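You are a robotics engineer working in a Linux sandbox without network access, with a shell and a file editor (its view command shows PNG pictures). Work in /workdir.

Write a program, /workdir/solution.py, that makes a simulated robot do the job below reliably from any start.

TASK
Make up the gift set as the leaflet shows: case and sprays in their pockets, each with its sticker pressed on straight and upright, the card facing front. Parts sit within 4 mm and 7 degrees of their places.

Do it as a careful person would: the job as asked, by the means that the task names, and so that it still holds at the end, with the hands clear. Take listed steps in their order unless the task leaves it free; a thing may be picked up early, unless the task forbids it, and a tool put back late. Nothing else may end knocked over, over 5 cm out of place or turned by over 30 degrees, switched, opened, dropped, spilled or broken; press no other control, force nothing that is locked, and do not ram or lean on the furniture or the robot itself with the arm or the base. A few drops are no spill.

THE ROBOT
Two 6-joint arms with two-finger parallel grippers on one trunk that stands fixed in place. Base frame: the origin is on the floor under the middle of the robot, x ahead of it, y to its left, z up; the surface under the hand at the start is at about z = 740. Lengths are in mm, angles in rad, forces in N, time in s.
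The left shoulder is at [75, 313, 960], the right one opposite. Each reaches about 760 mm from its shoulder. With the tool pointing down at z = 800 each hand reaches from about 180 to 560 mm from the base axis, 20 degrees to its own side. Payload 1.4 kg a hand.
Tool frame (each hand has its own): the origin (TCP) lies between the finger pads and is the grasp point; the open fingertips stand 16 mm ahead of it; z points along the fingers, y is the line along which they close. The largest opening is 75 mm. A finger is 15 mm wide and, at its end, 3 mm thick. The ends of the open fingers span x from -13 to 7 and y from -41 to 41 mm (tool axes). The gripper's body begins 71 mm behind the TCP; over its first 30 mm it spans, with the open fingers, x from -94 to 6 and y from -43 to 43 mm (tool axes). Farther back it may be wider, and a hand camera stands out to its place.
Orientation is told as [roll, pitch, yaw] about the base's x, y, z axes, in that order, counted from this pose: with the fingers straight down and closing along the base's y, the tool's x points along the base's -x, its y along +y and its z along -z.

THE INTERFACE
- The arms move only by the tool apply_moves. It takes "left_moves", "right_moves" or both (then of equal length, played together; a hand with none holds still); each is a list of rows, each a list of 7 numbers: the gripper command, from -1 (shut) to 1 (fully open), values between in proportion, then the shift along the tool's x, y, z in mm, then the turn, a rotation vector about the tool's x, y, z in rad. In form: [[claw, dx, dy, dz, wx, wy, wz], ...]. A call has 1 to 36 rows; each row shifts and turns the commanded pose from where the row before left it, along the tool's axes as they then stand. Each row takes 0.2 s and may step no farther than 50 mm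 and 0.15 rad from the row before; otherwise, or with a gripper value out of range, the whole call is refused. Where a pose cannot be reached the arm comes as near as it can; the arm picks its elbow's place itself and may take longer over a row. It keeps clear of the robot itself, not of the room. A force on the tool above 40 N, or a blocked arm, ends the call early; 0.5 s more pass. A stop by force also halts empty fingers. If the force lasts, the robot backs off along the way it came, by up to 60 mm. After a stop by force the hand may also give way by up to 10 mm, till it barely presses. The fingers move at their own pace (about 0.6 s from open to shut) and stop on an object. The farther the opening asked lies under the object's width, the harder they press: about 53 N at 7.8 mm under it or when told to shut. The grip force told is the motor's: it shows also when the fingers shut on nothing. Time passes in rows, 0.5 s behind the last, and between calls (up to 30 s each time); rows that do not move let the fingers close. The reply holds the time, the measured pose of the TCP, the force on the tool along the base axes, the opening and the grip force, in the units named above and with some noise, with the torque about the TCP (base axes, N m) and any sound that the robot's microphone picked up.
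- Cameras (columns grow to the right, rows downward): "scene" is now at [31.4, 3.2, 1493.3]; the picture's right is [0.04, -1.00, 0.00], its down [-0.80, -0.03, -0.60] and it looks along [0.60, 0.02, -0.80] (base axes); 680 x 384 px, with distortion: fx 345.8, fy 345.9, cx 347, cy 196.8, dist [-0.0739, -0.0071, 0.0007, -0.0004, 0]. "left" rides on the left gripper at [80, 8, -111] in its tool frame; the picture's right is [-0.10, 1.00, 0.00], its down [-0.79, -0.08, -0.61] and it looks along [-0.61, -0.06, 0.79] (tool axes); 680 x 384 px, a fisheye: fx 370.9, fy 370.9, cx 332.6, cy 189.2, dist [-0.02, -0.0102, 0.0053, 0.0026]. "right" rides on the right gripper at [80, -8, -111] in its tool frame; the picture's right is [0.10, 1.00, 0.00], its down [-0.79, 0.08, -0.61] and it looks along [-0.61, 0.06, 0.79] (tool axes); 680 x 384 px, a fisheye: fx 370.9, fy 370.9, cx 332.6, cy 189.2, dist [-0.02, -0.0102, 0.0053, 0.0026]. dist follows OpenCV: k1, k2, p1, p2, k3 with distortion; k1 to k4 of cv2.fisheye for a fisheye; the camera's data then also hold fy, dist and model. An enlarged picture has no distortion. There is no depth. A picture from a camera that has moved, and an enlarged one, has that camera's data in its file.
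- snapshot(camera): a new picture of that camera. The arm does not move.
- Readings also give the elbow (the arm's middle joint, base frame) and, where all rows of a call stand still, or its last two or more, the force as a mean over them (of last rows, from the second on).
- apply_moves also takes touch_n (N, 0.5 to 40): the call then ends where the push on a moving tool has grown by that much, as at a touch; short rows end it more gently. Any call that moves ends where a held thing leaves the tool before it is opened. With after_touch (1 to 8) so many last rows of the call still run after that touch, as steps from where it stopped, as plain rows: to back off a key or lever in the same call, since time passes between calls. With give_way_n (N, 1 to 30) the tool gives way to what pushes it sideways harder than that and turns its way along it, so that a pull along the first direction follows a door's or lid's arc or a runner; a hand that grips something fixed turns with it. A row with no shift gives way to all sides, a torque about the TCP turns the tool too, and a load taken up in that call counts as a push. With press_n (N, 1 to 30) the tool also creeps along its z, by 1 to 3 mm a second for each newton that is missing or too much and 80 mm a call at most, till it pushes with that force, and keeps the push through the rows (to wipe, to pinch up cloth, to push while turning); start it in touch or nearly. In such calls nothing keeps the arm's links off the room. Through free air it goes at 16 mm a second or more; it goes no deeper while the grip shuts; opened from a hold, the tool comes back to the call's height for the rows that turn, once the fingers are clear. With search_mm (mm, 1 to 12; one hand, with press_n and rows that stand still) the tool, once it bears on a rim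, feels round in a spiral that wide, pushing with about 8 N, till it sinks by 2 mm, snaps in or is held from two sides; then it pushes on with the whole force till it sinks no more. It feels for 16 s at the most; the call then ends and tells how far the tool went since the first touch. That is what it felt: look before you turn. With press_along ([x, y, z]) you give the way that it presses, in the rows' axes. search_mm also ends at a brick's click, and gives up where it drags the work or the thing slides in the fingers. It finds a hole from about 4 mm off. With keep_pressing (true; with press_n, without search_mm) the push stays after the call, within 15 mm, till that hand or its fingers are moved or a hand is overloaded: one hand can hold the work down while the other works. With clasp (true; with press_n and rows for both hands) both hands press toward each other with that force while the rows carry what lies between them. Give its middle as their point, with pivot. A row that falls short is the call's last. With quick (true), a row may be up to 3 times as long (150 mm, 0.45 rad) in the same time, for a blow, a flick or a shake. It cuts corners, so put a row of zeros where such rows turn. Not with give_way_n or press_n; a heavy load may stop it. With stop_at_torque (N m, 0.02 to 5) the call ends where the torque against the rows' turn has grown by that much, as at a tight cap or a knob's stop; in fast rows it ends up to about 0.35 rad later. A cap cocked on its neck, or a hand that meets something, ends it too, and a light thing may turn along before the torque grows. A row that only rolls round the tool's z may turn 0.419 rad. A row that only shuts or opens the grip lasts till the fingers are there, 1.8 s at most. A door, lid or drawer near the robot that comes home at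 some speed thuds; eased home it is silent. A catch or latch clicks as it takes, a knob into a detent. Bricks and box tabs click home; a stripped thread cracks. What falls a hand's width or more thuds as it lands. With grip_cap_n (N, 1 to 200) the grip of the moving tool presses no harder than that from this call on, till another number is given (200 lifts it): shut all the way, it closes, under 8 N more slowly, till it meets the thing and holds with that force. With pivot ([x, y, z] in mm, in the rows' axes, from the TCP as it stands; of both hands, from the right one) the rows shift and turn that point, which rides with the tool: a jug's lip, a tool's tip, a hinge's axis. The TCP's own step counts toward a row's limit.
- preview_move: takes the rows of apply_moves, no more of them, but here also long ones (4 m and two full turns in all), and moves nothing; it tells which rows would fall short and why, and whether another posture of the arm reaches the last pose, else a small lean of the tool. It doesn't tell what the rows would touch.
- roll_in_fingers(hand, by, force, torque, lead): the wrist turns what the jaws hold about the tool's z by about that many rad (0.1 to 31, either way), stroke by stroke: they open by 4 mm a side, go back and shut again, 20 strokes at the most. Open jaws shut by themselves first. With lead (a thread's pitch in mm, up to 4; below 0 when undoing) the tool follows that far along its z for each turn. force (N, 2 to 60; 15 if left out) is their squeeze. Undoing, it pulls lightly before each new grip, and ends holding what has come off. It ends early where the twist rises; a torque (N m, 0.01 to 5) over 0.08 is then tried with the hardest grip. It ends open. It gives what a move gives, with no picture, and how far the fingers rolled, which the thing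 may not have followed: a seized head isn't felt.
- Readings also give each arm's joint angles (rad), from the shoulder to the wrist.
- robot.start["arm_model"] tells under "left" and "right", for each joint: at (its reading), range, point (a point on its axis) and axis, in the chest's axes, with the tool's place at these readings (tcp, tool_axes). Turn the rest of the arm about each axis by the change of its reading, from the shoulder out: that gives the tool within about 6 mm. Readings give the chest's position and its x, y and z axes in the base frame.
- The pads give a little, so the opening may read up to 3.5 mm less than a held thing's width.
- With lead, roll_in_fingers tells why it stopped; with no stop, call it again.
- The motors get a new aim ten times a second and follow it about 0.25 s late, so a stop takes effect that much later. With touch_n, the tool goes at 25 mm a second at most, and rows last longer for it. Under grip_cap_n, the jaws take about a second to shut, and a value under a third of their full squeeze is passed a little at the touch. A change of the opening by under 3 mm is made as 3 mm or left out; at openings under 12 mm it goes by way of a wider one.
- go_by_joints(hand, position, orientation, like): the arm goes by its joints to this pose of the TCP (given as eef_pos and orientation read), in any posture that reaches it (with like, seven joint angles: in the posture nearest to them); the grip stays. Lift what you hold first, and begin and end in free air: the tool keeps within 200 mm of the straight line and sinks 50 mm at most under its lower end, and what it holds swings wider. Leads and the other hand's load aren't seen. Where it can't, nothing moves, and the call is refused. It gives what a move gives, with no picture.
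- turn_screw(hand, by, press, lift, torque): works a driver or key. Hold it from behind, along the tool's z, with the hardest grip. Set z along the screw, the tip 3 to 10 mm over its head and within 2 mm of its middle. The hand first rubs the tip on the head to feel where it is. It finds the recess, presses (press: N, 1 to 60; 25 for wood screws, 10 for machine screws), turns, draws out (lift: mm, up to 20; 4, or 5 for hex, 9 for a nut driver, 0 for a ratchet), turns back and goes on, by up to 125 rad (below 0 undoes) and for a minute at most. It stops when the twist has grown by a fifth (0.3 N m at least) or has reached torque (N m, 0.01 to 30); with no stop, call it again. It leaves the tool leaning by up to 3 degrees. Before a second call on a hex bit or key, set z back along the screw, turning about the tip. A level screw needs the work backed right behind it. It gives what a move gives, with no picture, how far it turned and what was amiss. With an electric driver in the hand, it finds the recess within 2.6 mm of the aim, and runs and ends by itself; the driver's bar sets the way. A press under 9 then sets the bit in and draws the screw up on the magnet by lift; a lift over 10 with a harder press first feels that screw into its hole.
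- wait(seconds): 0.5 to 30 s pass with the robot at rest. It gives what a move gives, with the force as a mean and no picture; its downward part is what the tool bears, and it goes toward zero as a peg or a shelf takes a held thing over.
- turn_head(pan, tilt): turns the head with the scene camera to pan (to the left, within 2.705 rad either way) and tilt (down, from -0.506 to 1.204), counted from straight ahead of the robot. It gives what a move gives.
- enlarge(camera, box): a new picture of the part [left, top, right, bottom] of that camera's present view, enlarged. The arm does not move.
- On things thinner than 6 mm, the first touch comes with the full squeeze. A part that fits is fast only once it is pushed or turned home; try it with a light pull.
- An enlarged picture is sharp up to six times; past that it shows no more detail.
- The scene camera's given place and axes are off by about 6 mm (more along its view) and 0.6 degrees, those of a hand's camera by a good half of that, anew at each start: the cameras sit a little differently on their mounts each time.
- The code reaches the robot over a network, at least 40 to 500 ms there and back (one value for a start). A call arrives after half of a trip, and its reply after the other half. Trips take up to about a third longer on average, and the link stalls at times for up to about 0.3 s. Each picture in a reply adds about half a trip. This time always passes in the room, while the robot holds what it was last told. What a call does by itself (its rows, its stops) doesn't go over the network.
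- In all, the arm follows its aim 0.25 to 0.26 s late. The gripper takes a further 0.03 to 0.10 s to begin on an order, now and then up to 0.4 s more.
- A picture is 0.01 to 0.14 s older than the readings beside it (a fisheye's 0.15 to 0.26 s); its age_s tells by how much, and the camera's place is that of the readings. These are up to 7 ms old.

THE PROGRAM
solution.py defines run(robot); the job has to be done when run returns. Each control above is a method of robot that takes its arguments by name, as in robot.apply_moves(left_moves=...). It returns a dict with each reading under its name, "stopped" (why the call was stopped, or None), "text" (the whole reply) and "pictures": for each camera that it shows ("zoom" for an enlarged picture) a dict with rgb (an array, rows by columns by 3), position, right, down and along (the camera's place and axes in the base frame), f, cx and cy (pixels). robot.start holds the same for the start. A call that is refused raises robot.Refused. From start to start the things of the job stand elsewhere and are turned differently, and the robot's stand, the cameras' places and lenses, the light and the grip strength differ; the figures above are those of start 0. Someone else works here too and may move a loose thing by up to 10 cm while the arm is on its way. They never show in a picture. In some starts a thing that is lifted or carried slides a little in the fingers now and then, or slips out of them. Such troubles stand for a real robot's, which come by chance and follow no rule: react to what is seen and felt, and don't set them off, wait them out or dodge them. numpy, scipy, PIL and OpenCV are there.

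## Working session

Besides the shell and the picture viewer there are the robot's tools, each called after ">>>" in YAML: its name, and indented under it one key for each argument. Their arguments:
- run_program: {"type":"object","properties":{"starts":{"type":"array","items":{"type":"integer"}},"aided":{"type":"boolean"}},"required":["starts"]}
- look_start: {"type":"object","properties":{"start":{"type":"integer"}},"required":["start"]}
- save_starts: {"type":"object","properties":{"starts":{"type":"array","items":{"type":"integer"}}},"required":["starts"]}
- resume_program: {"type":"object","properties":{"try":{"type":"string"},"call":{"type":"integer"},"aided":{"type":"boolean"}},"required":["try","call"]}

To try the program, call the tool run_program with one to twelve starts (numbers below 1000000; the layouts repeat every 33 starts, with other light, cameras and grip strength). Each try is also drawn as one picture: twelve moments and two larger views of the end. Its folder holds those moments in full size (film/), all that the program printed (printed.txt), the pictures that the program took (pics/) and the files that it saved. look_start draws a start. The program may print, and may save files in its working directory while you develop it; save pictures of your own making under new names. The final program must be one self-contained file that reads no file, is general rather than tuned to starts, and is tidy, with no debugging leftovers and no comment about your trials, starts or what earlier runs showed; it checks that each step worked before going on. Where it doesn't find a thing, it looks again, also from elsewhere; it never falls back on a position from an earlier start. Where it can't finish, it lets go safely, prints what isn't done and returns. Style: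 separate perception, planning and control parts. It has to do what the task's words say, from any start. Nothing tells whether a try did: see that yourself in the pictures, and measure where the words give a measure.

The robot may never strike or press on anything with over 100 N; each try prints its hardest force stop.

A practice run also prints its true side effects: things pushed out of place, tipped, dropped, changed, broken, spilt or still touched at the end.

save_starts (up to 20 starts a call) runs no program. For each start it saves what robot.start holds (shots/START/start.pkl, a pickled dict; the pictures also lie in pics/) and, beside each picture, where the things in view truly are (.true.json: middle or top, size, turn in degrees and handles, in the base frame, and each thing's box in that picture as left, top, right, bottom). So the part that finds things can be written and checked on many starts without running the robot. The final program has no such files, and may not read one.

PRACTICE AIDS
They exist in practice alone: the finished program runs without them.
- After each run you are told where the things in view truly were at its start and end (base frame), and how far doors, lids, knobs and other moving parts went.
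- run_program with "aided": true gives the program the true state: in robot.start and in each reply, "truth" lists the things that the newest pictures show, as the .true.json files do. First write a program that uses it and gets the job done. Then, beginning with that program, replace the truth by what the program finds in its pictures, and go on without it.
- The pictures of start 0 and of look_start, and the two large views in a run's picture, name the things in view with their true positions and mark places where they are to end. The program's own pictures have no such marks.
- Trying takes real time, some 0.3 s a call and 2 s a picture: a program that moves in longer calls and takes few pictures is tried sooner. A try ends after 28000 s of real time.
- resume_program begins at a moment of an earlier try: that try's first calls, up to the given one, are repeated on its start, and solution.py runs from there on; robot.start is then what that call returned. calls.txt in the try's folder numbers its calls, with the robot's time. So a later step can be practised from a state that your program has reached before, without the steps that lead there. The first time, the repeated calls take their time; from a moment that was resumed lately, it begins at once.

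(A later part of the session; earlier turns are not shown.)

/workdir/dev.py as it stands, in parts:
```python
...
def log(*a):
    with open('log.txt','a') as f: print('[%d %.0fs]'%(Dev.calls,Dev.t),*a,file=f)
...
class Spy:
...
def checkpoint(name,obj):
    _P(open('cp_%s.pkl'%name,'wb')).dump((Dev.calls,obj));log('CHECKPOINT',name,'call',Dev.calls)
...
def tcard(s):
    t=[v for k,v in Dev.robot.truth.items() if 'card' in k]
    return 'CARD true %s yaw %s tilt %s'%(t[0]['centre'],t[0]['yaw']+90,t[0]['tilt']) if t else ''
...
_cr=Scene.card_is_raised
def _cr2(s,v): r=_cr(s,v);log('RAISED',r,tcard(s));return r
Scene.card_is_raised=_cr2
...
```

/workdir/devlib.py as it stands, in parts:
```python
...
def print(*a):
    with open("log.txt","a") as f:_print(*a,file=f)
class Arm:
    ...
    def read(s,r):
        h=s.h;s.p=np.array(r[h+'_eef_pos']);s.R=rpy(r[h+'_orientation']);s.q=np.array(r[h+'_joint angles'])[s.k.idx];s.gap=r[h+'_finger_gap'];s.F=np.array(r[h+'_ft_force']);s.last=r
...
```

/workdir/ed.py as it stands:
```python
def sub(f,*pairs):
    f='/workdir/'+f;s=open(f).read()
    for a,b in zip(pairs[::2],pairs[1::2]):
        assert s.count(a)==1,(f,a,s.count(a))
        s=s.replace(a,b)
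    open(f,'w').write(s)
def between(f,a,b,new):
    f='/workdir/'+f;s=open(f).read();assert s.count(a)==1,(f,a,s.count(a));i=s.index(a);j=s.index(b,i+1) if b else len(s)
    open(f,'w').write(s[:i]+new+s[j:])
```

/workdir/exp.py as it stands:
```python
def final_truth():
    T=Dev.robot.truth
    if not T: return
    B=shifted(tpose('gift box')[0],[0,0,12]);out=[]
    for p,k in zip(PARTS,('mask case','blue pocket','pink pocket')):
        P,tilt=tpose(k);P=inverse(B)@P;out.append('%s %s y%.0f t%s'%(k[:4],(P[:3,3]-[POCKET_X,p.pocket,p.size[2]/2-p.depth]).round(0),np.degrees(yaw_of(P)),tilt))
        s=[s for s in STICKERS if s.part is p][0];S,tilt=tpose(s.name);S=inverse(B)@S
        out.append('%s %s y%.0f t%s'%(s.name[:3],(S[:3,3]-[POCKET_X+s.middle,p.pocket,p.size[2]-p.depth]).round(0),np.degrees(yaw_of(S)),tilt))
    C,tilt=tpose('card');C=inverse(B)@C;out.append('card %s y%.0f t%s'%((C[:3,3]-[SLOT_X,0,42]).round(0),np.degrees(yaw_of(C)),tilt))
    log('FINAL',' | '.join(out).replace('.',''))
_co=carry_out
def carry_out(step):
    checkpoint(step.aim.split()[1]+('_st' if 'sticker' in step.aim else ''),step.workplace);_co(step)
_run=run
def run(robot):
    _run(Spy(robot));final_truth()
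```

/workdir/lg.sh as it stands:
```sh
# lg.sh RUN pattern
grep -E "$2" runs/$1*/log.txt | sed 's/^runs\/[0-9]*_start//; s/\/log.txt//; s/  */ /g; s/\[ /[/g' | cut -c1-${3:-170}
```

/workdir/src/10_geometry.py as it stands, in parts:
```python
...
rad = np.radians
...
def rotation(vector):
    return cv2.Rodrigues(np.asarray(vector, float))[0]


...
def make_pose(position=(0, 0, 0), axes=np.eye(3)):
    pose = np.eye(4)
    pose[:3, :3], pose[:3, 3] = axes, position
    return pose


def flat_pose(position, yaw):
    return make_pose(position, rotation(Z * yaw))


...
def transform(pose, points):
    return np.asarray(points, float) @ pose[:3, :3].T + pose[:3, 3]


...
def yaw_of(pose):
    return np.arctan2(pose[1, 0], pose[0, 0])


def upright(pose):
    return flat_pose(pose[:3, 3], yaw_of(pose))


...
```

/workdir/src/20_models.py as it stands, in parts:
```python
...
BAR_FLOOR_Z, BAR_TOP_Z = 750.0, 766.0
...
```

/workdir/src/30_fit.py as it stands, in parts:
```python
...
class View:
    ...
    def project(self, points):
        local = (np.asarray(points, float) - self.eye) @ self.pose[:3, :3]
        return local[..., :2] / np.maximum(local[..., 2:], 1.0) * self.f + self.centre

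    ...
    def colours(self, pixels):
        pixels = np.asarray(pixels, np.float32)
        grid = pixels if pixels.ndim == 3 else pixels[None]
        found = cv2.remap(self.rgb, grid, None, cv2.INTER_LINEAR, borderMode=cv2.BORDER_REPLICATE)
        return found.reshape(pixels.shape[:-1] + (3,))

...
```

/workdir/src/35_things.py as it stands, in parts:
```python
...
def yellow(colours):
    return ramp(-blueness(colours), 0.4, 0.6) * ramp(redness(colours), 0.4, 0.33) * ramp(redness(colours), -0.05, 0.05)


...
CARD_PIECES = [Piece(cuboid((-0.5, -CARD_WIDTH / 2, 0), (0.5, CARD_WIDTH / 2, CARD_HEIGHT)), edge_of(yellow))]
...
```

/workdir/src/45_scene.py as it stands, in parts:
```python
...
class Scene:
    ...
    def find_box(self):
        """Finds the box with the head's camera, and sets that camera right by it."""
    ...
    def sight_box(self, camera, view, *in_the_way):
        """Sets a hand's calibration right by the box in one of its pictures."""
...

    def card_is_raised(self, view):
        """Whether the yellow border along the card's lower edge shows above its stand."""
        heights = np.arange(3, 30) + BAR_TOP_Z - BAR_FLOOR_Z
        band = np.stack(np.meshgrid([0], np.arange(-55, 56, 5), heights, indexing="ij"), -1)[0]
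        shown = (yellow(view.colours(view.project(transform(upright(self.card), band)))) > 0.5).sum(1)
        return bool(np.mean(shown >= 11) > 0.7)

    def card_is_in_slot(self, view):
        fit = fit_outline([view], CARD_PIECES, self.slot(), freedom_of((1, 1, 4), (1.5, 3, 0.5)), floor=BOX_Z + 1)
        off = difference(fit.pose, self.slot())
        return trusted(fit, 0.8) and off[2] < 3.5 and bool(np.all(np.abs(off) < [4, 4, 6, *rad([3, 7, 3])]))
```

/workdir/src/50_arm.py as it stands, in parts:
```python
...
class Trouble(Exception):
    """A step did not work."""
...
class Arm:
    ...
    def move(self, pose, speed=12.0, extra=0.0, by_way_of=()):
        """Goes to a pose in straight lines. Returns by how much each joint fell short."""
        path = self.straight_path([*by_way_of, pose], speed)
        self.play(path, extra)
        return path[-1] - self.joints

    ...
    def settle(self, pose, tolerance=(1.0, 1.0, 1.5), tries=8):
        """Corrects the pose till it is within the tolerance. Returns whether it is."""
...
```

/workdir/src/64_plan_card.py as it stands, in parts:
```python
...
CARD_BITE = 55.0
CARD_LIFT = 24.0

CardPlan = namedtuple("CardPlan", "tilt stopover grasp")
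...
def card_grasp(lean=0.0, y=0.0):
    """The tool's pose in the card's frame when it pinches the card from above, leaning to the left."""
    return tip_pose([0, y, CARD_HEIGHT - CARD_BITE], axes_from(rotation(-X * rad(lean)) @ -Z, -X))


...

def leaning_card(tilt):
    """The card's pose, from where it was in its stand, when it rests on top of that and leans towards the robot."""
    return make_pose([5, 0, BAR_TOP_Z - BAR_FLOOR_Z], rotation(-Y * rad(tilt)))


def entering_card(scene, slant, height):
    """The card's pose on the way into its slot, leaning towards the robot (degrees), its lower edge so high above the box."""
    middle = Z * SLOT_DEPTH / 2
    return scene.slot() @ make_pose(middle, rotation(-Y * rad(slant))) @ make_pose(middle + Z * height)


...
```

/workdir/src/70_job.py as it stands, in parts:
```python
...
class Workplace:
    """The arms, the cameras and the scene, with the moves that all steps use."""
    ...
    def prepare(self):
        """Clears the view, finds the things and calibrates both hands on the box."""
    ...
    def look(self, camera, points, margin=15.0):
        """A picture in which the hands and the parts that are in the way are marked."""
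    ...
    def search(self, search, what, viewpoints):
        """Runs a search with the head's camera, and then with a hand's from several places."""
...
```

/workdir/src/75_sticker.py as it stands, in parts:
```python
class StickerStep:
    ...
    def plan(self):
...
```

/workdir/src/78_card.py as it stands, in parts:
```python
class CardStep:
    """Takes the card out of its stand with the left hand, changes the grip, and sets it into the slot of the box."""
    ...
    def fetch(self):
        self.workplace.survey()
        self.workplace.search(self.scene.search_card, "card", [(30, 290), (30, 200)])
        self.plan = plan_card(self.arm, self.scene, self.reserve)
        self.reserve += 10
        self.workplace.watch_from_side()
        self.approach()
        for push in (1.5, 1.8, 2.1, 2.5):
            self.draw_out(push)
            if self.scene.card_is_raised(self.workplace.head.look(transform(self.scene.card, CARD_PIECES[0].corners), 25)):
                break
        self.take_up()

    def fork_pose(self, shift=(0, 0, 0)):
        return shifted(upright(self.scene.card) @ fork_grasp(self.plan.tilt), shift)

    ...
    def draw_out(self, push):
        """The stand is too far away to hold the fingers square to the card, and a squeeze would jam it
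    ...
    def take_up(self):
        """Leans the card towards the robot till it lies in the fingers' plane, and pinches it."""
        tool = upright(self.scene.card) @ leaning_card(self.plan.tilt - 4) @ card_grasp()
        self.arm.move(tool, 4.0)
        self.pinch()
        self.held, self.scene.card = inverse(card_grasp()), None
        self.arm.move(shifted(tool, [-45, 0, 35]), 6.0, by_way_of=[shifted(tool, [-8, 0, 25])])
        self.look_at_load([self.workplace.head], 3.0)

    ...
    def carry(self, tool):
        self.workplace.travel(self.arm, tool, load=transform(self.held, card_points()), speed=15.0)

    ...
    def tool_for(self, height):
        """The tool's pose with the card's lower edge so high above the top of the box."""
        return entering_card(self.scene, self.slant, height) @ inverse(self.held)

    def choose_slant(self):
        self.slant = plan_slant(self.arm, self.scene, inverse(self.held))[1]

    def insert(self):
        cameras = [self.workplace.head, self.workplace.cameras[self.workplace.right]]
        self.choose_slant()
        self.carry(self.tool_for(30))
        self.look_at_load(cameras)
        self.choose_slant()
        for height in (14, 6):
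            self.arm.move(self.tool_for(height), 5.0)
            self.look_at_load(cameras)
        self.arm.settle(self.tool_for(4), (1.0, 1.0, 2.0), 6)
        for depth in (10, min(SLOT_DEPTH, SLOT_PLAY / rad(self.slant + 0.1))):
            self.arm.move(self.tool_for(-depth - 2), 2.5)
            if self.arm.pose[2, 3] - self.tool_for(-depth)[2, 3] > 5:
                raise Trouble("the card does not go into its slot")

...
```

```bash
cd /workdir && sed -n '/CHECKPOINT card/,$p' runs/066_start14/log.txt | sed 's/  */ /g' | cut -c1-190; sh lg.sh 066 'TROUBLE' 140 | grep -v "left the tool"
```

```text
[361 662s] CHECKPOINT card call 361
[362 662s] fit 100 align_head v [129] sup 0.99 seen 1.00 d [-0. -0. -0.] [ 0. -0. 0.]deg -> [493.4 57.2 772. ] rpy[ 0. -0. -0.]
[364 662s] fit 101 fit_standing_card v [131] sup 0.94 seen 0.61 d [ 7.9 1.2 -0.2] [-0.2 -3.5 -0.3]deg -> [621.9 341.2 749.8] rpy[-0.2 -3.5 -0.3]
[364 662s] PLAN tilt 19 lean 37 stop [-20. 235. -24.]
[367 672s] fit 102 fit_landmark v [132] sup 0.83 seen 0.80 d [ 1.3 0.5 -1.2] [-0.1 -0.2 -0.1]deg -> [494.7 57.7 770.8] rpy[-0.1 -0.2 -0.1]
[368 672s] fit 103 fit_landmark v [133] sup 0.82 seen 0.81 d [ 0.1 -0. 0.1] [ 0. -0. -0.]deg -> [493.5 57.2 772.1] rpy[ 0. -0. -0.1]
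[368 672s] > CardStep approach
[372 679s] fit 104 fit_standing_card v [134] sup 0.92 seen 0.48 d [-1.6 4.7 -6. ] [0.6 0.1 0.1]deg -> [620.3 345.9 743.9] rpy[ 0.4 -3.5 -0.2]
[375 683s] fit 105 fit_standing_card v [135] sup 0.78 seen 0.48 d [-0.3 -0.1 -1.6] [0.1 0.2 0. ]deg -> [620.1 345.8 742.3] rpy[ 0.5 -3.3 -0.1]
[375 683s] > CardStep draw_out
[382 694s] RAISED True CARD true [633.0, 338.0, 827.0] yaw -1.0 tilt 1
[382 694s] > CardStep take_up
[386 704s] SHORT left [ -0.8 8.5 -26.5] [0.3 1.7 2.7]deg from [-0.18 0.96 0.98 0.89 1.52 1.4 ] to [-0.19 0.73 1.27 0.84 1.51 1.39] got [-0.21 0.78 1.29 0.8 1.53 1.42] rows 13
[386 704s] > CardStep look_at_load
[387 704s] fit 106 look_at_load v [137] sup 0.96 seen 0.76 d [ 9.3 5.1 -14.2] [ 1.2 -1.3 2.6]deg -> [585.7 360.6 752.1] rpy[ 1.6 -14.7 4.6]
[387 704s] look_at_load CARD true [573.0, 351.0, 814.0] yaw 4.0 tilt 12 bel [577. 355.4 811.1] [ 1.6 -14.7 4.6] slant 0 el 1.29 tip in card [-4.1 -1.8 83.3]
[387 704s] > CardStep change_grip
[388 707s] SHORT left [17.6 12. 0.6] [ 3.2 -4. 3.2]deg from [-0.21 0.78 1.29 0.8 1.53 1.42] to [-0.09 0.62 1.42 1.09 1.53 1.45] got [-0.09 0.61 1.43 1.02 1.58 1.5 ] rows 10
[394 721s] > CardStep look_at_load
[395 721s] fit 107 look_at_load v [138] sup 0.97 seen 0.86 d [ 5.1 -7.2 -2.6] [ 0.2 -0.9 0.5]deg -> [478.3 284.6 783.8] rpy[ 0.6 -0.7 0.6]
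[395 721s] look_at_load CARD true [484.0, 281.0, 847.0] yaw 1.0 tilt 0 bel [484.1 281.8 844.8] [ 0.6 -0.7 0.6] slant 0 el 1.19 tip in card [-3.7 53.4 69.7]
[395 721s] > CardStep insert
[397 728s] > CardStep look_at_load
[400 728s] fit 108 look_at_load v [139, 140] sup 0.86 seen 0.71 d [-3.8 -0.9 2.5] [ 0. 0.3 -0.5]deg -> [554.8 56.1 805.7] rpy[-0. -0.5 -0.3]
[400 728s] look_at_load CARD true [561.0, 54.0, 867.0] yaw 0.0 tilt 0 bel [560.9 53.9 866.7] [-0. -0.5 -0.3] slant 0 el 0.97 tip in card [-0.7 54.2 67.1]
[401 731s] > CardStep look_at_load
[403 731s] fit 109 look_at_load v [141, 142] sup 0.82 seen 0.73 d [-0.2 0.1 -1.8] [0.1 0.1 0.1]deg -> [554.4 58.4 782.8] rpy[0.2 0.6 0.4]
[403 731s] fit 110 look_at_load v [141, 142] sup 0.83 seen 0.73 d [-0.2 0.1 -1.8] [0.1 0.1 0.1]deg -> [554.4 58.4 782.8] rpy[0.2 0.6 0.4]
[403 731s] look_at_load CARD true [562.0, 56.0, 845.0] yaw 1.0 tilt 1 bel [561.6 56. 843.8] [0.2 0.6 0.4] slant 0 el 1.00 tip in card [-0.6 54.3 68.8]
[404 733s] > CardStep look_at_load
[406 733s] fit 111 look_at_load v [143, 144] sup 0.92 seen 0.73 d [0. 0.3 1. ] [ 0. -0. -0.]deg -> [558.1 58.2 780.1] rpy[ 0. -0.3 0.2]
[406 733s] look_at_load CARD true [565.0, 56.0, 842.0] yaw 0.0 tilt 0 bel [564.3 55.9 841.1] [ 0. -0.3 0.2] slant 0 el 1.00 tip in card [-0.7 53.9 67.7]
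[410 740s] > CardStep let_go
[415 751s] fit 112 card_is_in_slot v [145] sup 0.61 seen 0.66 d [0.4 0.6 5.7] [-2.9 3.2 -1.3]deg -> [556.8 57.8 758.7] rpy[-3. 3.1 -1.4]
[415 751s] > CardStep let_go
[420 762s] fit 113 align_head v [146] sup 0.07 seen 0.55 d [-2.1 -2.2 -0. ] [ 0. -0. 0.2]deg -> [491.3 55. 772. ] rpy[ 0. -0. 0.2]
[425 765s] fit 114 find_box v [148] sup 0.99 seen 1.00 d [ -4.1 -13.5 -9.9] [0.2 0.8 2.8]deg -> [439.9 48.5 762.1] rpy[0.3 0.8 7.8]
[426 765s] fit 115 confirm_seated v [149] sup 0.99 seen 0.77 d [0.7 1. 0. ] [-0.1 -0. 0. ]deg -> [428.7 47.8 774. ] rpy[-0.1 0. 7.8]
[427 765s] fit 116 confirm_seated v [150] sup 0.94 seen 0.65 d [-0.7 0.5 -0. ] [-0.1 0.3 0.2]deg -> [438.4 -33.9 777. ] rpy[-0. 0.3 8. ]
[428 765s] fit 117 confirm_seated v [151] sup 0.83 seen 0.65 d [ 0.7 0.3 -0. ] [ 0.6 0.2 -0.2]deg -> [417.6 128.4 777. ] rpy[0.6 0.1 7.6]
[429 765s] fit 118 confirm_seated v [152] sup 0.81 seen 0.65 d [ 0.7 0.3 -0. ] [ 0.7 0.2 -0.2]deg -> [417.7 128.4 777. ] rpy[0.7 0.1 7.6]
[430 765s] fit 119 fit_laid_sticker v [153] sup 1.00 seen 1.00 d [-1.3 -0.2 0.4] [ 0.3 -0.6 0.8]deg -> [395.6 125.5 794.4] rpy[ 0.3 -0.6 8.3]
[430 765s] LAID green sticker off [-1.3 -0.2 0. ] [ 0. -0. 0.8]deg TRUE off [-1.2 0.3 0. ] yaw 1 tilt 0
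[431 765s] fit 120 confirm_seated v [154] sup 0.99 seen 0.77 d [0.7 1. 0. ] [-0.1 -0. 0. ]deg -> [428.7 47.8 774. ] rpy[-0.1 0. 7.8]
[432 765s] fit 121 fit_laid_sticker v [155] sup 1.00 seen 1.00 d [-0.5 1.7 0.6] [ 0. -0.4 -0. ]deg -> [428.2 49.6 785.6] rpy[-0. -0.4 7.8]
[432 765s] LAID navy sticker off [-0.5 1.7 0. ] [ 0. -0. -0.]deg TRUE off [0.3 2. 0. ] yaw 0 tilt 0
[433 765s] fit 122 confirm_seated v [156] sup 0.94 seen 0.65 d [-0.6 0.5 -0. ] [-0.1 0.3 0.2]deg -> [438.4 -33.9 777. ] rpy[-0.1 0.3 8. ]
[434 765s] fit 123 fit_laid_sticker v [157] sup 1.00 seen 1.00 d [-0.9 -0. 0.3] [-0.3 -0.6 0.5]deg -> [416.7 -36.8 794.3] rpy[-0.4 -0.6 8.5]
[434 765s] LAID orange sticker off [-0.9 -0. 0. ] [-0. -0. 0.5]deg TRUE off [-1.1 0.7 0. ] yaw 0 tilt 0
[435 765s] fit 124 card_is_in_slot v [158] sup 0.15 seen 0.65 d [ 0. -0.4 0.3] [-2.7 -0.2 -0. ]deg -> [502.3 56.5 753.3] rpy[-2.7 0.1 7.7]
[435 765s] FINAL mask [1 1 0] y0 t0 | nav [1 3 0] y0 t0 | blue [-1 0 0] y0 t0 | ora [-2 1 0] y0 t0 | pink [ 1 -0 0] y-1 t0 | gre [0 0 0] y0 t0 | card [117 -14 -65] y-7 t90
2:[386 645s] TROUBLE the fingers do not close on the card
```

View /workdir/runs/066_start14/film.png

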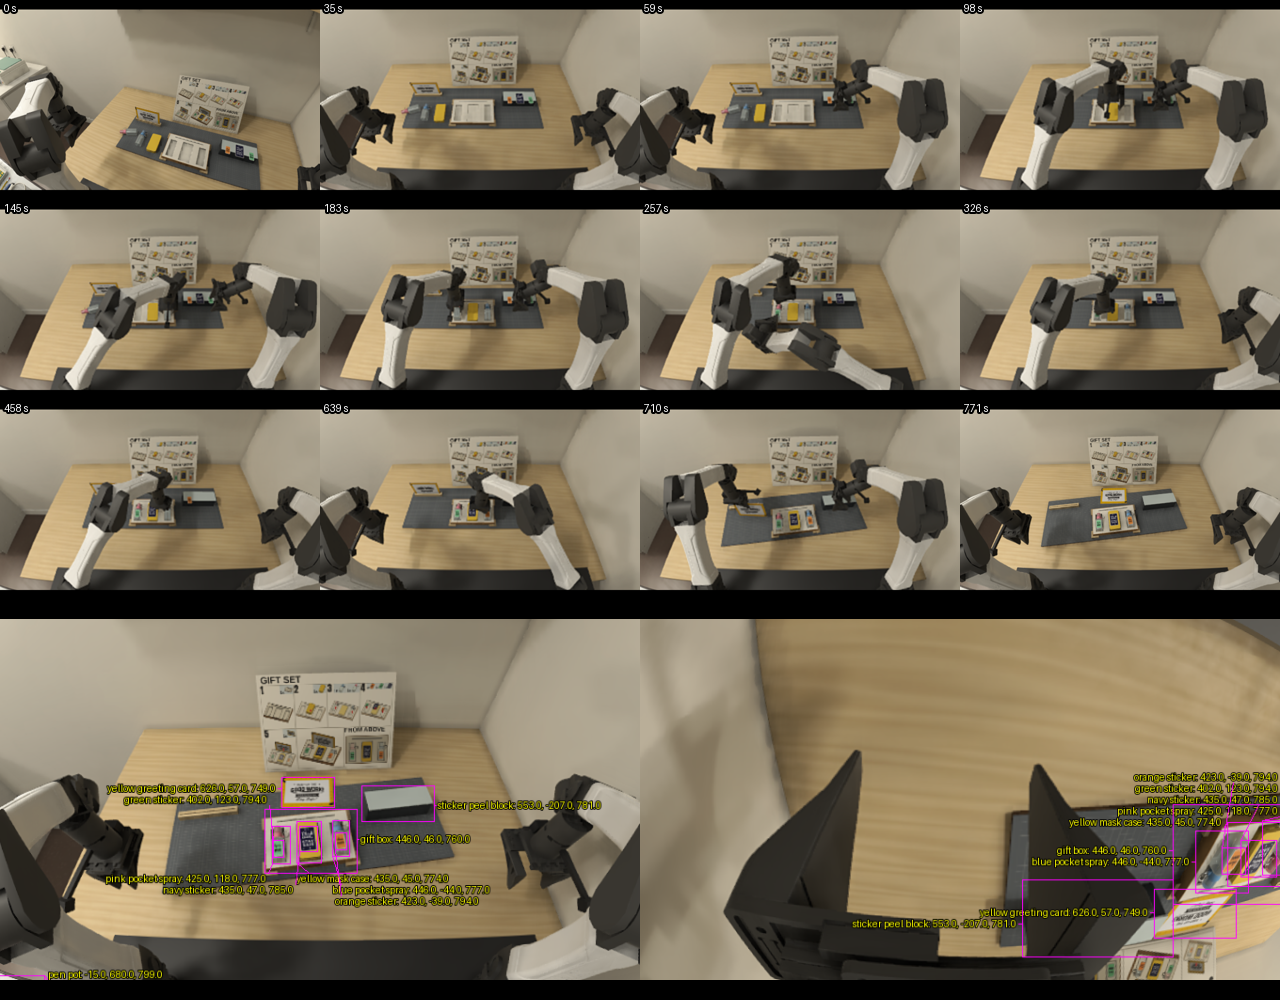

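```bash
cd /workdir && python3 - <<'E'
import re,glob
for d in sorted(glob.glob('runs/06[346]_*')):
    L=open(d+'/log.txt').read();M=open(d+'/moves.txt').read().split('\n')
    m=re.search(r'\[(\d+) \d+s\] RAISED True CARD true (\[.*?\]) yaw (\S+) tilt (\d+)',L)
    if not m: continue
    n=int(m[1]);mv=[l for l in M if l and int(l.split()[0]) in range(n-1,n+2)]
    er=[re.sub(r'\s+',' ',re.search(r'err (\[.*?\] \[.*?\])',l)[1]) for l in mv]
    tip=re.search(r'tip in card (\[.*?\])',L)
    c=re.findall(r'fit_standing_card .*-> (\[.*?\]) rpy(\[.*?\])',L)
    print(d[5:].replace('_start','_'),'n%d'%L.count('RAISED'),m[2].replace('.0',''),'t',m[4],*er,'tip',tip and re.sub(r'\s+',' ',tip[1]),'z',c[-1][0].split()[-1],'p',c[-1][1].strip('[]').split()[1])
E
```

```text
064_1 n1 [639, 239, 827] t 3 [7.8 0.7 6.4] [-0. -2.2 0.2] [-4.2 -1. -1.6] [-0.1 0.9 -0. ] tip [-2.3 -0.7 64.7] z ] p -2.
064_15 n3 [642, 292, 827] t 6 [10.6 0.8 6.4] [ 0.1 -2.7 0. ] [ 2.1 1.9 -0.8] [ 0.4 -0.7 0.1] tip [-0.8 0. 66.9] z 746.8] p -2.2
064_16 n1 [634, 239, 827] t 1 [ 3.3 0.1 -1.6] [ 0.3 -0.6 0. ] [-2.3 -1. -1.1] [-0.1 0.5 -0.2] tip [-1.2 2.4 60.8] z 742.5] p -2.2
064_19 n1 [639, 341, 827] t 5 [9. 1. 4.5] [ 0.3 -2.1 -0. ] [-3.6 0.7 -2.9] [0.2 0.7 0. ] tip [-2.3 -0.2 65.9] z 744.7] p -2.1
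064_2 n2 [639, 341, 827] t 2 [9. 1.3 2.1] [ 0.3 -2.1 0.1] [-3.7 0.7 -2.6] [ 0.3 0.7 -0.1] tip [-0.8 -2. 68.2] z 745.7] p -2.4
064_7 n1 [638, 291, 827] t 3 [10.1 0.4 6.1] [ 0.3 -2.4 -0. ] [-2.9 1.4 -1.1] [0.1 0.5 0.2] tip [-3.6 2. 65. ] z 742.7] p -2.
066_1 n2 [637, 241, 827] t 4 [ 6.8 -0.1 5.8] [-0. -1.8 0.1] [-3.7 0. 0.3] [-0. 0.7 -0. ] tip [-0.2 -2.1 63.8] z 742.3] p -3.1
066_14 n1 [633, 338, 827] t 1 [ 4.3 0.8 -0.4] [ 0. -1.4 0. ] [5. 0.4 2.4] [ 0.2 -1.7 0. ] tip [-4.1 -1.8 83.3] z 742.3] p -3.3
066_15 n4 [642, 290, 827] t 7 [11.4 1.2 7. ] [ 0.2 -3. 0.1] [-2.1 2.8 -2.2] [0.3 0.4 0.3] tip [-2.5 4.7 67.1] z 746.4] p -3.5
066_16 n1 [637, 241, 827] t 2 [5.8 0.7 2.8] [-0.1 -1.4 0.3] [-2.7 -1.1 -0. ] [ 0.1 0.5 -0. ] tip [-0.4 -3.6 63.7] z 742.3] p -3.4
066_19 n1 [635, 341, 827] t 1 [ 5.4 0.1 -1.5] [ 0.1 -0.9 -0. ] [-3.3 0.7 -4.4] [0.3 1.1 0.4] tip [-0.6 -2.5 63.7] z 744.1] p -3.2
066_2 n2 [635, 341, 827] t 2 [ 6.6 -1. 5. ] [ 0.4 -1.7 -0.1] [ 9.5 -0.2 9.1] [ 0.9 -2.3 -0.1] tip [-0.5 -2.5 73.9] z 743.6] p -2.4
066_5 n1 [640, 240, 827] t 1 [9.3 0. 1.6] [ 0.1 -1.9 0. ] [-3.1 0.8 -2.5] [0.2 0.9 0.4] tip [-1.1 -0.3 64.1] z 741.6] p -2.4
066_6 n3 [639, 241, 827] t 3 [7.5 0.2 4.4] [ 0. -2.5 0.1] [-2.8 -0.4 -0.4] [-0.3 0.4 0.1] tip [-1. -0.8 67.9] z 746.4] p -3.9
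```

```bash
cd /workdir
cat > /tmp/e.py <<'E'
import sys;sys.path.insert(0,'/workdir')
from ed import *
f='src/64_plan_card.py'
sub(f,'CARD_LIFT = 24.0\n','CARD_LIFT, CARD_STEP = 24.0, 8.0\n')
between(f,'def leaning_card(tilt):','def entering_card','''def leaning_card(tilt):
    """The card's pose, from where it was in its stand, when it rests on top of that and leans towards the robot."""
    return make_pose([CARD_STEP, 0, BAR_TOP_Z - BAR_FLOOR_Z], rotation(-Y * rad(tilt)))


''')
f='src/45_scene.py'
between(f,'    def card_is_raised(self, view):','    def card_is_in_slot','''    def card_is_raised(self, view, tilt=0.0):
        """Whether the yellow border along the card's lower edge shows above its stand, with the card leaning so far."""
        pose = flat_pose([*self.card[:2, 3], BAR_TOP_Z], yaw_of(self.card)) @ make_pose(X * 6, rotation(-Y * rad(tilt)))
        band = np.stack(np.meshgrid([0], np.arange(-55, 56, 5), np.arange(-6, 26), indexing="ij"), -1)[0]
        shown = (yellow(view.colours(view.project(transform(pose, band)))) > 0.5).sum(1)
        log('SHOWN', shown)
        return bool(np.mean(shown >= 10) > 0.7)

''')
f='src/78_card.py'
between(f,'        for push in (1.5','    def fork_pose','''        for push in (1.5, 1.8, 2.1, 2.5, 2.9, 3.4):
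            self.draw_out(push)
            if self.is_raised():
                return self.take_up()
        raise Trouble("the card does not come out of its stand")

    def is_raised(self, tilt=0.0):
        return self.scene.card_is_raised(self.workplace.head.look(transform(self.scene.card, CARD_PIECES[0].corners), 25), tilt)

''')
sub(f,'''        """Leans the card towards the robot till it lies in the fingers' plane, and pinches it."""
        tool = upright(self.scene.card) @ leaning_card(self.plan.tilt - 4) @ card_grasp()
        self.arm.move(tool, 4.0)
''','''        """Slides the card well clear of its slot, leans it till it lies in the fingers' plane, and pinches it."""
        self.arm.settle(self.fork_pose([CARD_STEP, 0, CARD_LIFT - 3]), (1.5, 5.0, 6.0), 3)
        tool = upright(self.scene.card) @ leaning_card(self.plan.tilt - 4) @ card_grasp()
        self.arm.move(tool, 4.0)
        if not self.is_raised(self.plan.tilt):
            raise Trouble("the card has slid back into its stand")
''',
'''        self.choose_slant()
        self.carry(self.tool_for(30))
''','''        if not (self.workplace.sight_box(self.workplace.right) or self.scene.find_box()):
            raise Trouble("the gift box is no longer where it was")
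        self.choose_slant()
        self.carry(self.tool_for(30))
''')
sub('dev.py','def _cr2(s,v): r=_cr(s,v)','def _cr2(s,v,t=0): r=_cr(s,v,t)')
E
python3 /tmp/e.py && cat > exp_card.py <<'E'
def run(robot):
    robot=Spy(robot);W=Workplace(robot);W.prepare();S=CardStep(W);checkpoint('card',W)
    carry_out(S);log('END',tcard(S))
E
cp exp_card.py exp.py && sh build.sh && python3 -c "import solution"; python3 - <<'E'
import glob,collections,re
import numpy as np
for d in sorted(glob.glob('/workdir/runs/066_*')):
    R=collections.defaultdict(list)
    for l in open(d+'/dabs.txt'):
        p=l.split();e=np.array(re.search(r'\[(.*?)\]',l)[1].split(),float);F=np.array(re.search(r'F \[(.*?)\]',l)[1].split(),float)
        R[p[1]+p[2]].append([p[3]=='True',*e,F[2]])
    print(d[-7:],' | '.join('%s %d/%d %s F%.0f'%(k,sum(x[0] for x in v),len(v),np.mean(v,0)[1:4].round().astype(int),np.mean(v,0)[4]) for k,v in R.items() if len(v)>2))
E
```

```text
_start1 greel 14/14 [-1  0 -1] F12 | navyr 30/30 [-1  1 -1] F11 | oranr 13/13 [ 0  2 -2] F11
start14 greel 14/14 [ 0 -1 -2] F11 | navyl 31/31 [-1  0 -2] F11 | oranr 13/13 [-1  0 -1] F11
start15 greel 14/14 [0 1 0] F12 | navyr 30/30 [ 0  0 -3] F12 | oranr 13/13 [ 0  1 -2] F11
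start16 greel 14/14 [ 0  0 -1] F11 | navyr 30/30 [-1  0  0] F11 | oranr 13/13 [-1  1 -1] F12
start19 greel 14/14 [ 0 -1 -1] F11 | navyl 31/31 [-1  0  0] F12 | oranr 13/13 [-1  0 -1] F11
_start2 greel 14/14 [ 0 -1  0] F12 | navyl 31/31 [-1  1  0] F12 | oranr 13/14 [-1  1 -2] F11
_start5 greel 14/14 [-1  0 -1] F11 | navyr 30/34 [-2  0 -2] F11 | oranr 13/13 [-1  1 -2] F11
_start6 greel 14/14 [ 1  2 -1] F11 | navyr 30/30 [-1  0  0] F11 | oranr 13/13 [ 1  1 -1] F11
```

>>> run_program:
  starts: [14,2,15,16,19,10,8]
  aided: true

```text
start 14: the program ran to its end; ended at 142 s after 94 calls; force stops 0; side effects: none; picture: runs/067_start14/film.png
truly, at the start (base frame, mm): yellow mask case middle [490.0, 242.0, 759.0], turned -88.0 degrees; pink pocket spray middle [514.0, 420.0, 765.0], turned 20.0 degrees; blue pocket spray middle [496.0, 319.0, 765.0], turned -86.0 degrees; navy sticker middle [556.0, -210.0, 814.0], turned -90.0 degrees; green sticker middle [543.0, -270.0, 814.0], turned -90.0 degrees; orange sticker middle [543.0, -150.0, 814.0], turned -90.0 degrees; yellow greeting card middle [628.0, 340.0, 811.0], turned -90.0 degrees; pen pot middle [-15.0, 680.0, 799.0], turned 180.0 degrees; sticker peel block middle [572.0, -210.0, 781.0], turned -90.0 degrees
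truly, at the end (base frame, mm): yellow mask case middle [490.0, 242.0, 759.0], turned -88.0 degrees; pink pocket spray middle [514.0, 420.0, 765.0], turned 20.0 degrees; blue pocket spray middle [496.0, 319.0, 765.0], turned -86.0 degrees; navy sticker middle [556.0, -210.0, 814.0], turned -90.0 degrees; green sticker middle [543.0, -270.0, 814.0], turned -90.0 degrees; orange sticker middle [543.0, -150.0, 814.0], turned -90.0 degrees; yellow greeting card middle [562.0, 54.0, 814.0], turned -90.0 degrees; sticker peel block middle [572.0, -210.0, 781.0], turned -90.0 degrees; gift box middle [500.0, 55.0, 760.0], turned -90.0 degrees; gift set board middle [545.0, 55.0, 753.0], turned -90.0 degrees; gift set leaflet middle [816.0, -6.0, 873.0], turned -87.0 degrees; pen pot middle [-15.0, 680.0, 799.0], turned 180.0 degrees

start 2: the program ran to its end; ended at 155 s after 114 calls; force stops 0; side effects: none; picture: runs/067_start2/film.png
truly, at the start (base frame, mm): yellow mask case middle [490.0, 242.0, 759.0], turned -88.0 degrees; pink pocket spray middle [517.0, 426.0, 765.0], turned -17.0 degrees; blue pocket spray middle [496.0, 319.0, 765.0], turned -86.0 degrees; navy sticker middle [556.0, -210.0, 814.0], turned -90.0 degrees; green sticker middle [543.0, -270.0, 814.0], turned -90.0 degrees; orange sticker middle [543.0, -150.0, 814.0], turned -90.0 degrees; yellow greeting card middle [628.0, 340.0, 811.0], turned -90.0 degrees; pen pot middle [-15.0, 680.0, 799.0], turned 180.0 degrees; sticker peel block middle [572.0, -210.0, 781.0], turned -90.0 degrees
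truly, at the end (base frame, mm): yellow mask case middle [490.0, 242.0, 759.0], turned -88.0 degrees; pink pocket spray middle [517.0, 426.0, 765.0], turned -17.0 degrees; blue pocket spray middle [496.0, 319.0, 765.0], turned -86.0 degrees; navy sticker middle [556.0, -210.0, 814.0], turned -90.0 degrees; green sticker middle [543.0, -270.0, 814.0], turned -90.0 degrees; orange sticker middle [543.0, -150.0, 814.0], turned -90.0 degrees; yellow greeting card middle [573.0, 338.0, 775.0], turned -93.0 degrees; gift box middle [500.0, 55.0, 760.0], turned -90.0 degrees; gift set board middle [545.0, 55.0, 753.0], turned -90.0 degrees; sticker peel block middle [572.0, -210.0, 781.0], turned -90.0 degrees
Gave up on 'the card in its slot': the card was not found.

start 15: the program ran to its end; ended at 129 s after 90 calls; force stops 0; side effects: none; picture: runs/067_start15/film.png
truly, at the start (base frame, mm): yellow mask case middle [490.0, 192.0, 759.0], turned -88.0 degrees; pink pocket spray middle [499.0, 347.0, 765.0], turned -95.0 degrees; blue pocket spray middle [496.0, 269.0, 765.0], turned -86.0 degrees; navy sticker middle [556.0, -260.0, 814.0], turned -90.0 degrees; green sticker middle [543.0, -320.0, 814.0], turned -90.0 degrees; orange sticker middle [543.0, -200.0, 814.0], turned -90.0 degrees; yellow greeting card middle [628.0, 290.0, 811.0], turned -90.0 degrees; pen pot middle [-15.0, 630.0, 799.0], turned 180.0 degrees; sticker peel block middle [572.0, -260.0, 781.0], turned -90.0 degrees; marker pen middle [-70.0, 760.0, 759.0], turned -172.0 degrees
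truly, at the end (base frame, mm): yellow mask case middle [490.0, 192.0, 759.0], turned -88.0 degrees; pink pocket spray middle [499.0, 347.0, 765.0], turned -95.0 degrees; blue pocket spray middle [496.0, 269.0, 765.0], turned -86.0 degrees; navy sticker middle [556.0, -260.0, 814.0], turned -90.0 degrees; green sticker middle [543.0, -320.0, 814.0], turned -90.0 degrees; orange sticker middle [543.0, -200.0, 814.0], turned -90.0 degrees; yellow greeting card middle [616.0, 293.0, 765.0], turned -91.0 degrees; gift box middle [500.0, 5.0, 760.0], turned -90.0 degrees; gift set board middle [545.0, 5.0, 753.0], turned -90.0 degrees; sticker peel block middle [572.0, -260.0, 781.0], turned -90.0 degrees; gift set leaflet middle [821.0, 3.0, 873.0], turned -93.0 degrees
Gave up on 'the card in its slot': the card was not found.

start 16: the program ran to its end; ended at 169 s after 95 calls; force stops 0; side effects: none; picture: runs/067_start16/film.png
truly, at the start (base frame, mm): yellow mask case middle [490.0, 142.0, 759.0], turned -88.0 degrees; pink pocket spray middle [499.0, 297.0, 765.0], turned -95.0 degrees; blue pocket spray middle [496.0, 219.0, 765.0], turned -86.0 degrees; navy sticker middle [556.0, -310.0, 814.0], turned -90.0 degrees; green sticker middle [543.0, -370.0, 814.0], turned -90.0 degrees; orange sticker middle [543.0, -250.0, 814.0], turned -90.0 degrees; yellow greeting card middle [628.0, 240.0, 811.0], turned -90.0 degrees; pen pot middle [-15.0, 580.0, 799.0], turned 180.0 degrees; sticker peel block middle [572.0, -310.0, 781.0], turned -90.0 degrees
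truly, at the end (base frame, mm): yellow mask case middle [490.0, 142.0, 759.0], turned -88.0 degrees; pink pocket spray middle [499.0, 297.0, 765.0], turned -95.0 degrees; blue pocket spray middle [496.0, 219.0, 765.0], turned -86.0 degrees; navy sticker middle [556.0, -310.0, 814.0], turned -90.0 degrees; green sticker middle [543.0, -370.0, 814.0], turned -90.0 degrees; orange sticker middle [543.0, -250.0, 814.0], turned -90.0 degrees; yellow greeting card middle [559.0, -46.0, 814.0], turned -90.0 degrees; sticker peel block middle [572.0, -310.0, 781.0], turned -90.0 degrees; gift box middle [500.0, -45.0, 760.0], turned -90.0 degrees; gift set board middle [545.0, -45.0, 753.0], turned -90.0 degrees; pen pot middle [-15.0, 580.0, 799.0], turned 180.0 degrees; gift set leaflet middle [809.0, -15.0, 873.0], turned -90.0 degrees

start 19: the program ran to its end; ended at 164 s after 107 calls; force stops 0; side effects: none; picture: runs/067_start19/film.png
truly, at the start (base frame, mm): yellow mask case middle [490.0, 242.0, 759.0], turned -88.0 degrees; pink pocket spray middle [506.0, 426.0, 765.0], turned 33.0 degrees; blue pocket spray middle [496.0, 319.0, 765.0], turned -86.0 degrees; navy sticker middle [556.0, -210.0, 814.0], turned -90.0 degrees; green sticker middle [543.0, -270.0, 814.0], turned -90.0 degrees; orange sticker middle [543.0, -150.0, 814.0], turned -90.0 degrees; yellow greeting card middle [628.0, 340.0, 811.0], turned -90.0 degrees; pen pot middle [-15.0, 680.0, 799.0], turned 180.0 degrees; sticker peel block middle [572.0, -210.0, 781.0], turned -90.0 degrees
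truly, at the end (base frame, mm): yellow mask case middle [490.0, 242.0, 759.0], turned -88.0 degrees; pink pocket spray middle [507.0, 426.0, 765.0], turned 33.0 degrees; blue pocket spray middle [496.0, 319.0, 765.0], turned -86.0 degrees; navy sticker middle [556.0, -210.0, 814.0], turned -90.0 degrees; green sticker middle [543.0, -270.0, 814.0], turned -90.0 degrees; orange sticker middle [543.0, -150.0, 814.0], turned -90.0 degrees; yellow greeting card middle [612.0, 341.0, 819.0], turned -90.0 degrees; gift box middle [500.0, 55.0, 760.0], turned -90.0 degrees; gift set board middle [545.0, 55.0, 753.0], turned -90.0 degrees; sticker peel block middle [572.0, -210.0, 781.0], turned -90.0 degrees
Gave up on 'the card in its slot': the card was not found.

start 10: the program ran to its end; ended at 135 s after 97 calls; force stops 0; side effects: none; picture: runs/067_start10/film.png
truly, at the start (base frame, mm): yellow mask case middle [490.0, 242.0, 759.0], turned -88.0 degrees; pink pocket spray middle [470.0, 401.0, 765.0], turned 97.0 degrees; blue pocket spray middle [496.0, 319.0, 765.0], turned -86.0 degrees; navy sticker middle [556.0, -210.0, 814.0], turned -90.0 degrees; green sticker middle [543.0, -270.0, 814.0], turned -90.0 degrees; orange sticker middle [543.0, -150.0, 814.0], turned -90.0 degrees; yellow greeting card middle [628.0, 340.0, 811.0], turned -90.0 degrees; pen pot middle [-15.0, 680.0, 799.0], turned 180.0 degrees; sticker peel block middle [572.0, -210.0, 781.0], turned -90.0 degrees
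truly, at the end (base frame, mm): yellow mask case middle [490.0, 242.0, 759.0], turned -88.0 degrees; pink pocket spray middle [470.0, 401.0, 765.0], turned 97.0 degrees; blue pocket spray middle [496.0, 319.0, 765.0], turned -86.0 degrees; navy sticker middle [556.0, -210.0, 814.0], turned -90.0 degrees; green sticker middle [543.0, -270.0, 814.0], turned -90.0 degrees; orange sticker middle [543.0, -150.0, 814.0], turned -90.0 degrees; yellow greeting card middle [563.0, 56.0, 814.0], turned -90.0 degrees; sticker peel block middle [572.0, -210.0, 781.0], turned -90.0 degrees; gift box middle [500.0, 55.0, 760.0], turned -90.0 degrees; gift set board middle [545.0, 55.0, 753.0], turned -90.0 degrees; pen pot middle [-15.0, 680.0, 799.0], turned 180.0 degrees; gift set leaflet middle [811.0, 48.0, 873.0], turned -88.0 degrees

start 8: the program ran to its end; ended at 168 s after 103 calls; force stops 0; side effects: none; picture: runs/067_start8/film.png
truly, at the start (base frame, mm): yellow mask case middle [490.0, 192.0, 759.0], turned -88.0 degrees; pink pocket spray middle [499.0, 347.0, 765.0], turned -95.0 degrees; blue pocket spray middle [496.0, 269.0, 765.0], turned -86.0 degrees; navy sticker middle [556.0, -260.0, 814.0], turned -90.0 degrees; green sticker middle [543.0, -320.0, 814.0], turned -90.0 degrees; orange sticker middle [543.0, -200.0, 814.0], turned -90.0 degrees; yellow greeting card middle [627.0, 290.0, 811.0], turned -90.0 degrees; gift box middle [500.0, 5.0, 760.0], turned -90.0 degrees; sticker peel block middle [572.0, -260.0, 781.0], turned -90.0 degrees; gift set board middle [545.0, 5.0, 753.0], turned -90.0 degrees
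truly, at the end (base frame, mm): yellow mask case middle [490.0, 192.0, 759.0], turned -88.0 degrees; pink pocket spray middle [499.0, 347.0, 765.0], turned -95.0 degrees; blue pocket spray middle [496.0, 269.0, 765.0], turned -86.0 degrees; navy sticker middle [556.0, -260.0, 814.0], turned -90.0 degrees; green sticker middle [543.0, -320.0, 814.0], turned -90.0 degrees; orange sticker middle [543.0, -200.0, 814.0], turned -90.0 degrees; yellow greeting card middle [561.0, 5.0, 814.0], turned -90.0 degrees; sticker peel block middle [572.0, -260.0, 781.0], turned -90.0 degrees; gift box middle [500.0, 5.0, 760.0], turned -90.0 degrees; gift set board middle [545.0, 5.0, 753.0], turned -90.0 degrees; pen pot middle [-15.0, 630.0, 799.0], turned 180.0 degrees; gift set leaflet middle [817.0, 37.0, 873.0], turned -89.0 degrees
```

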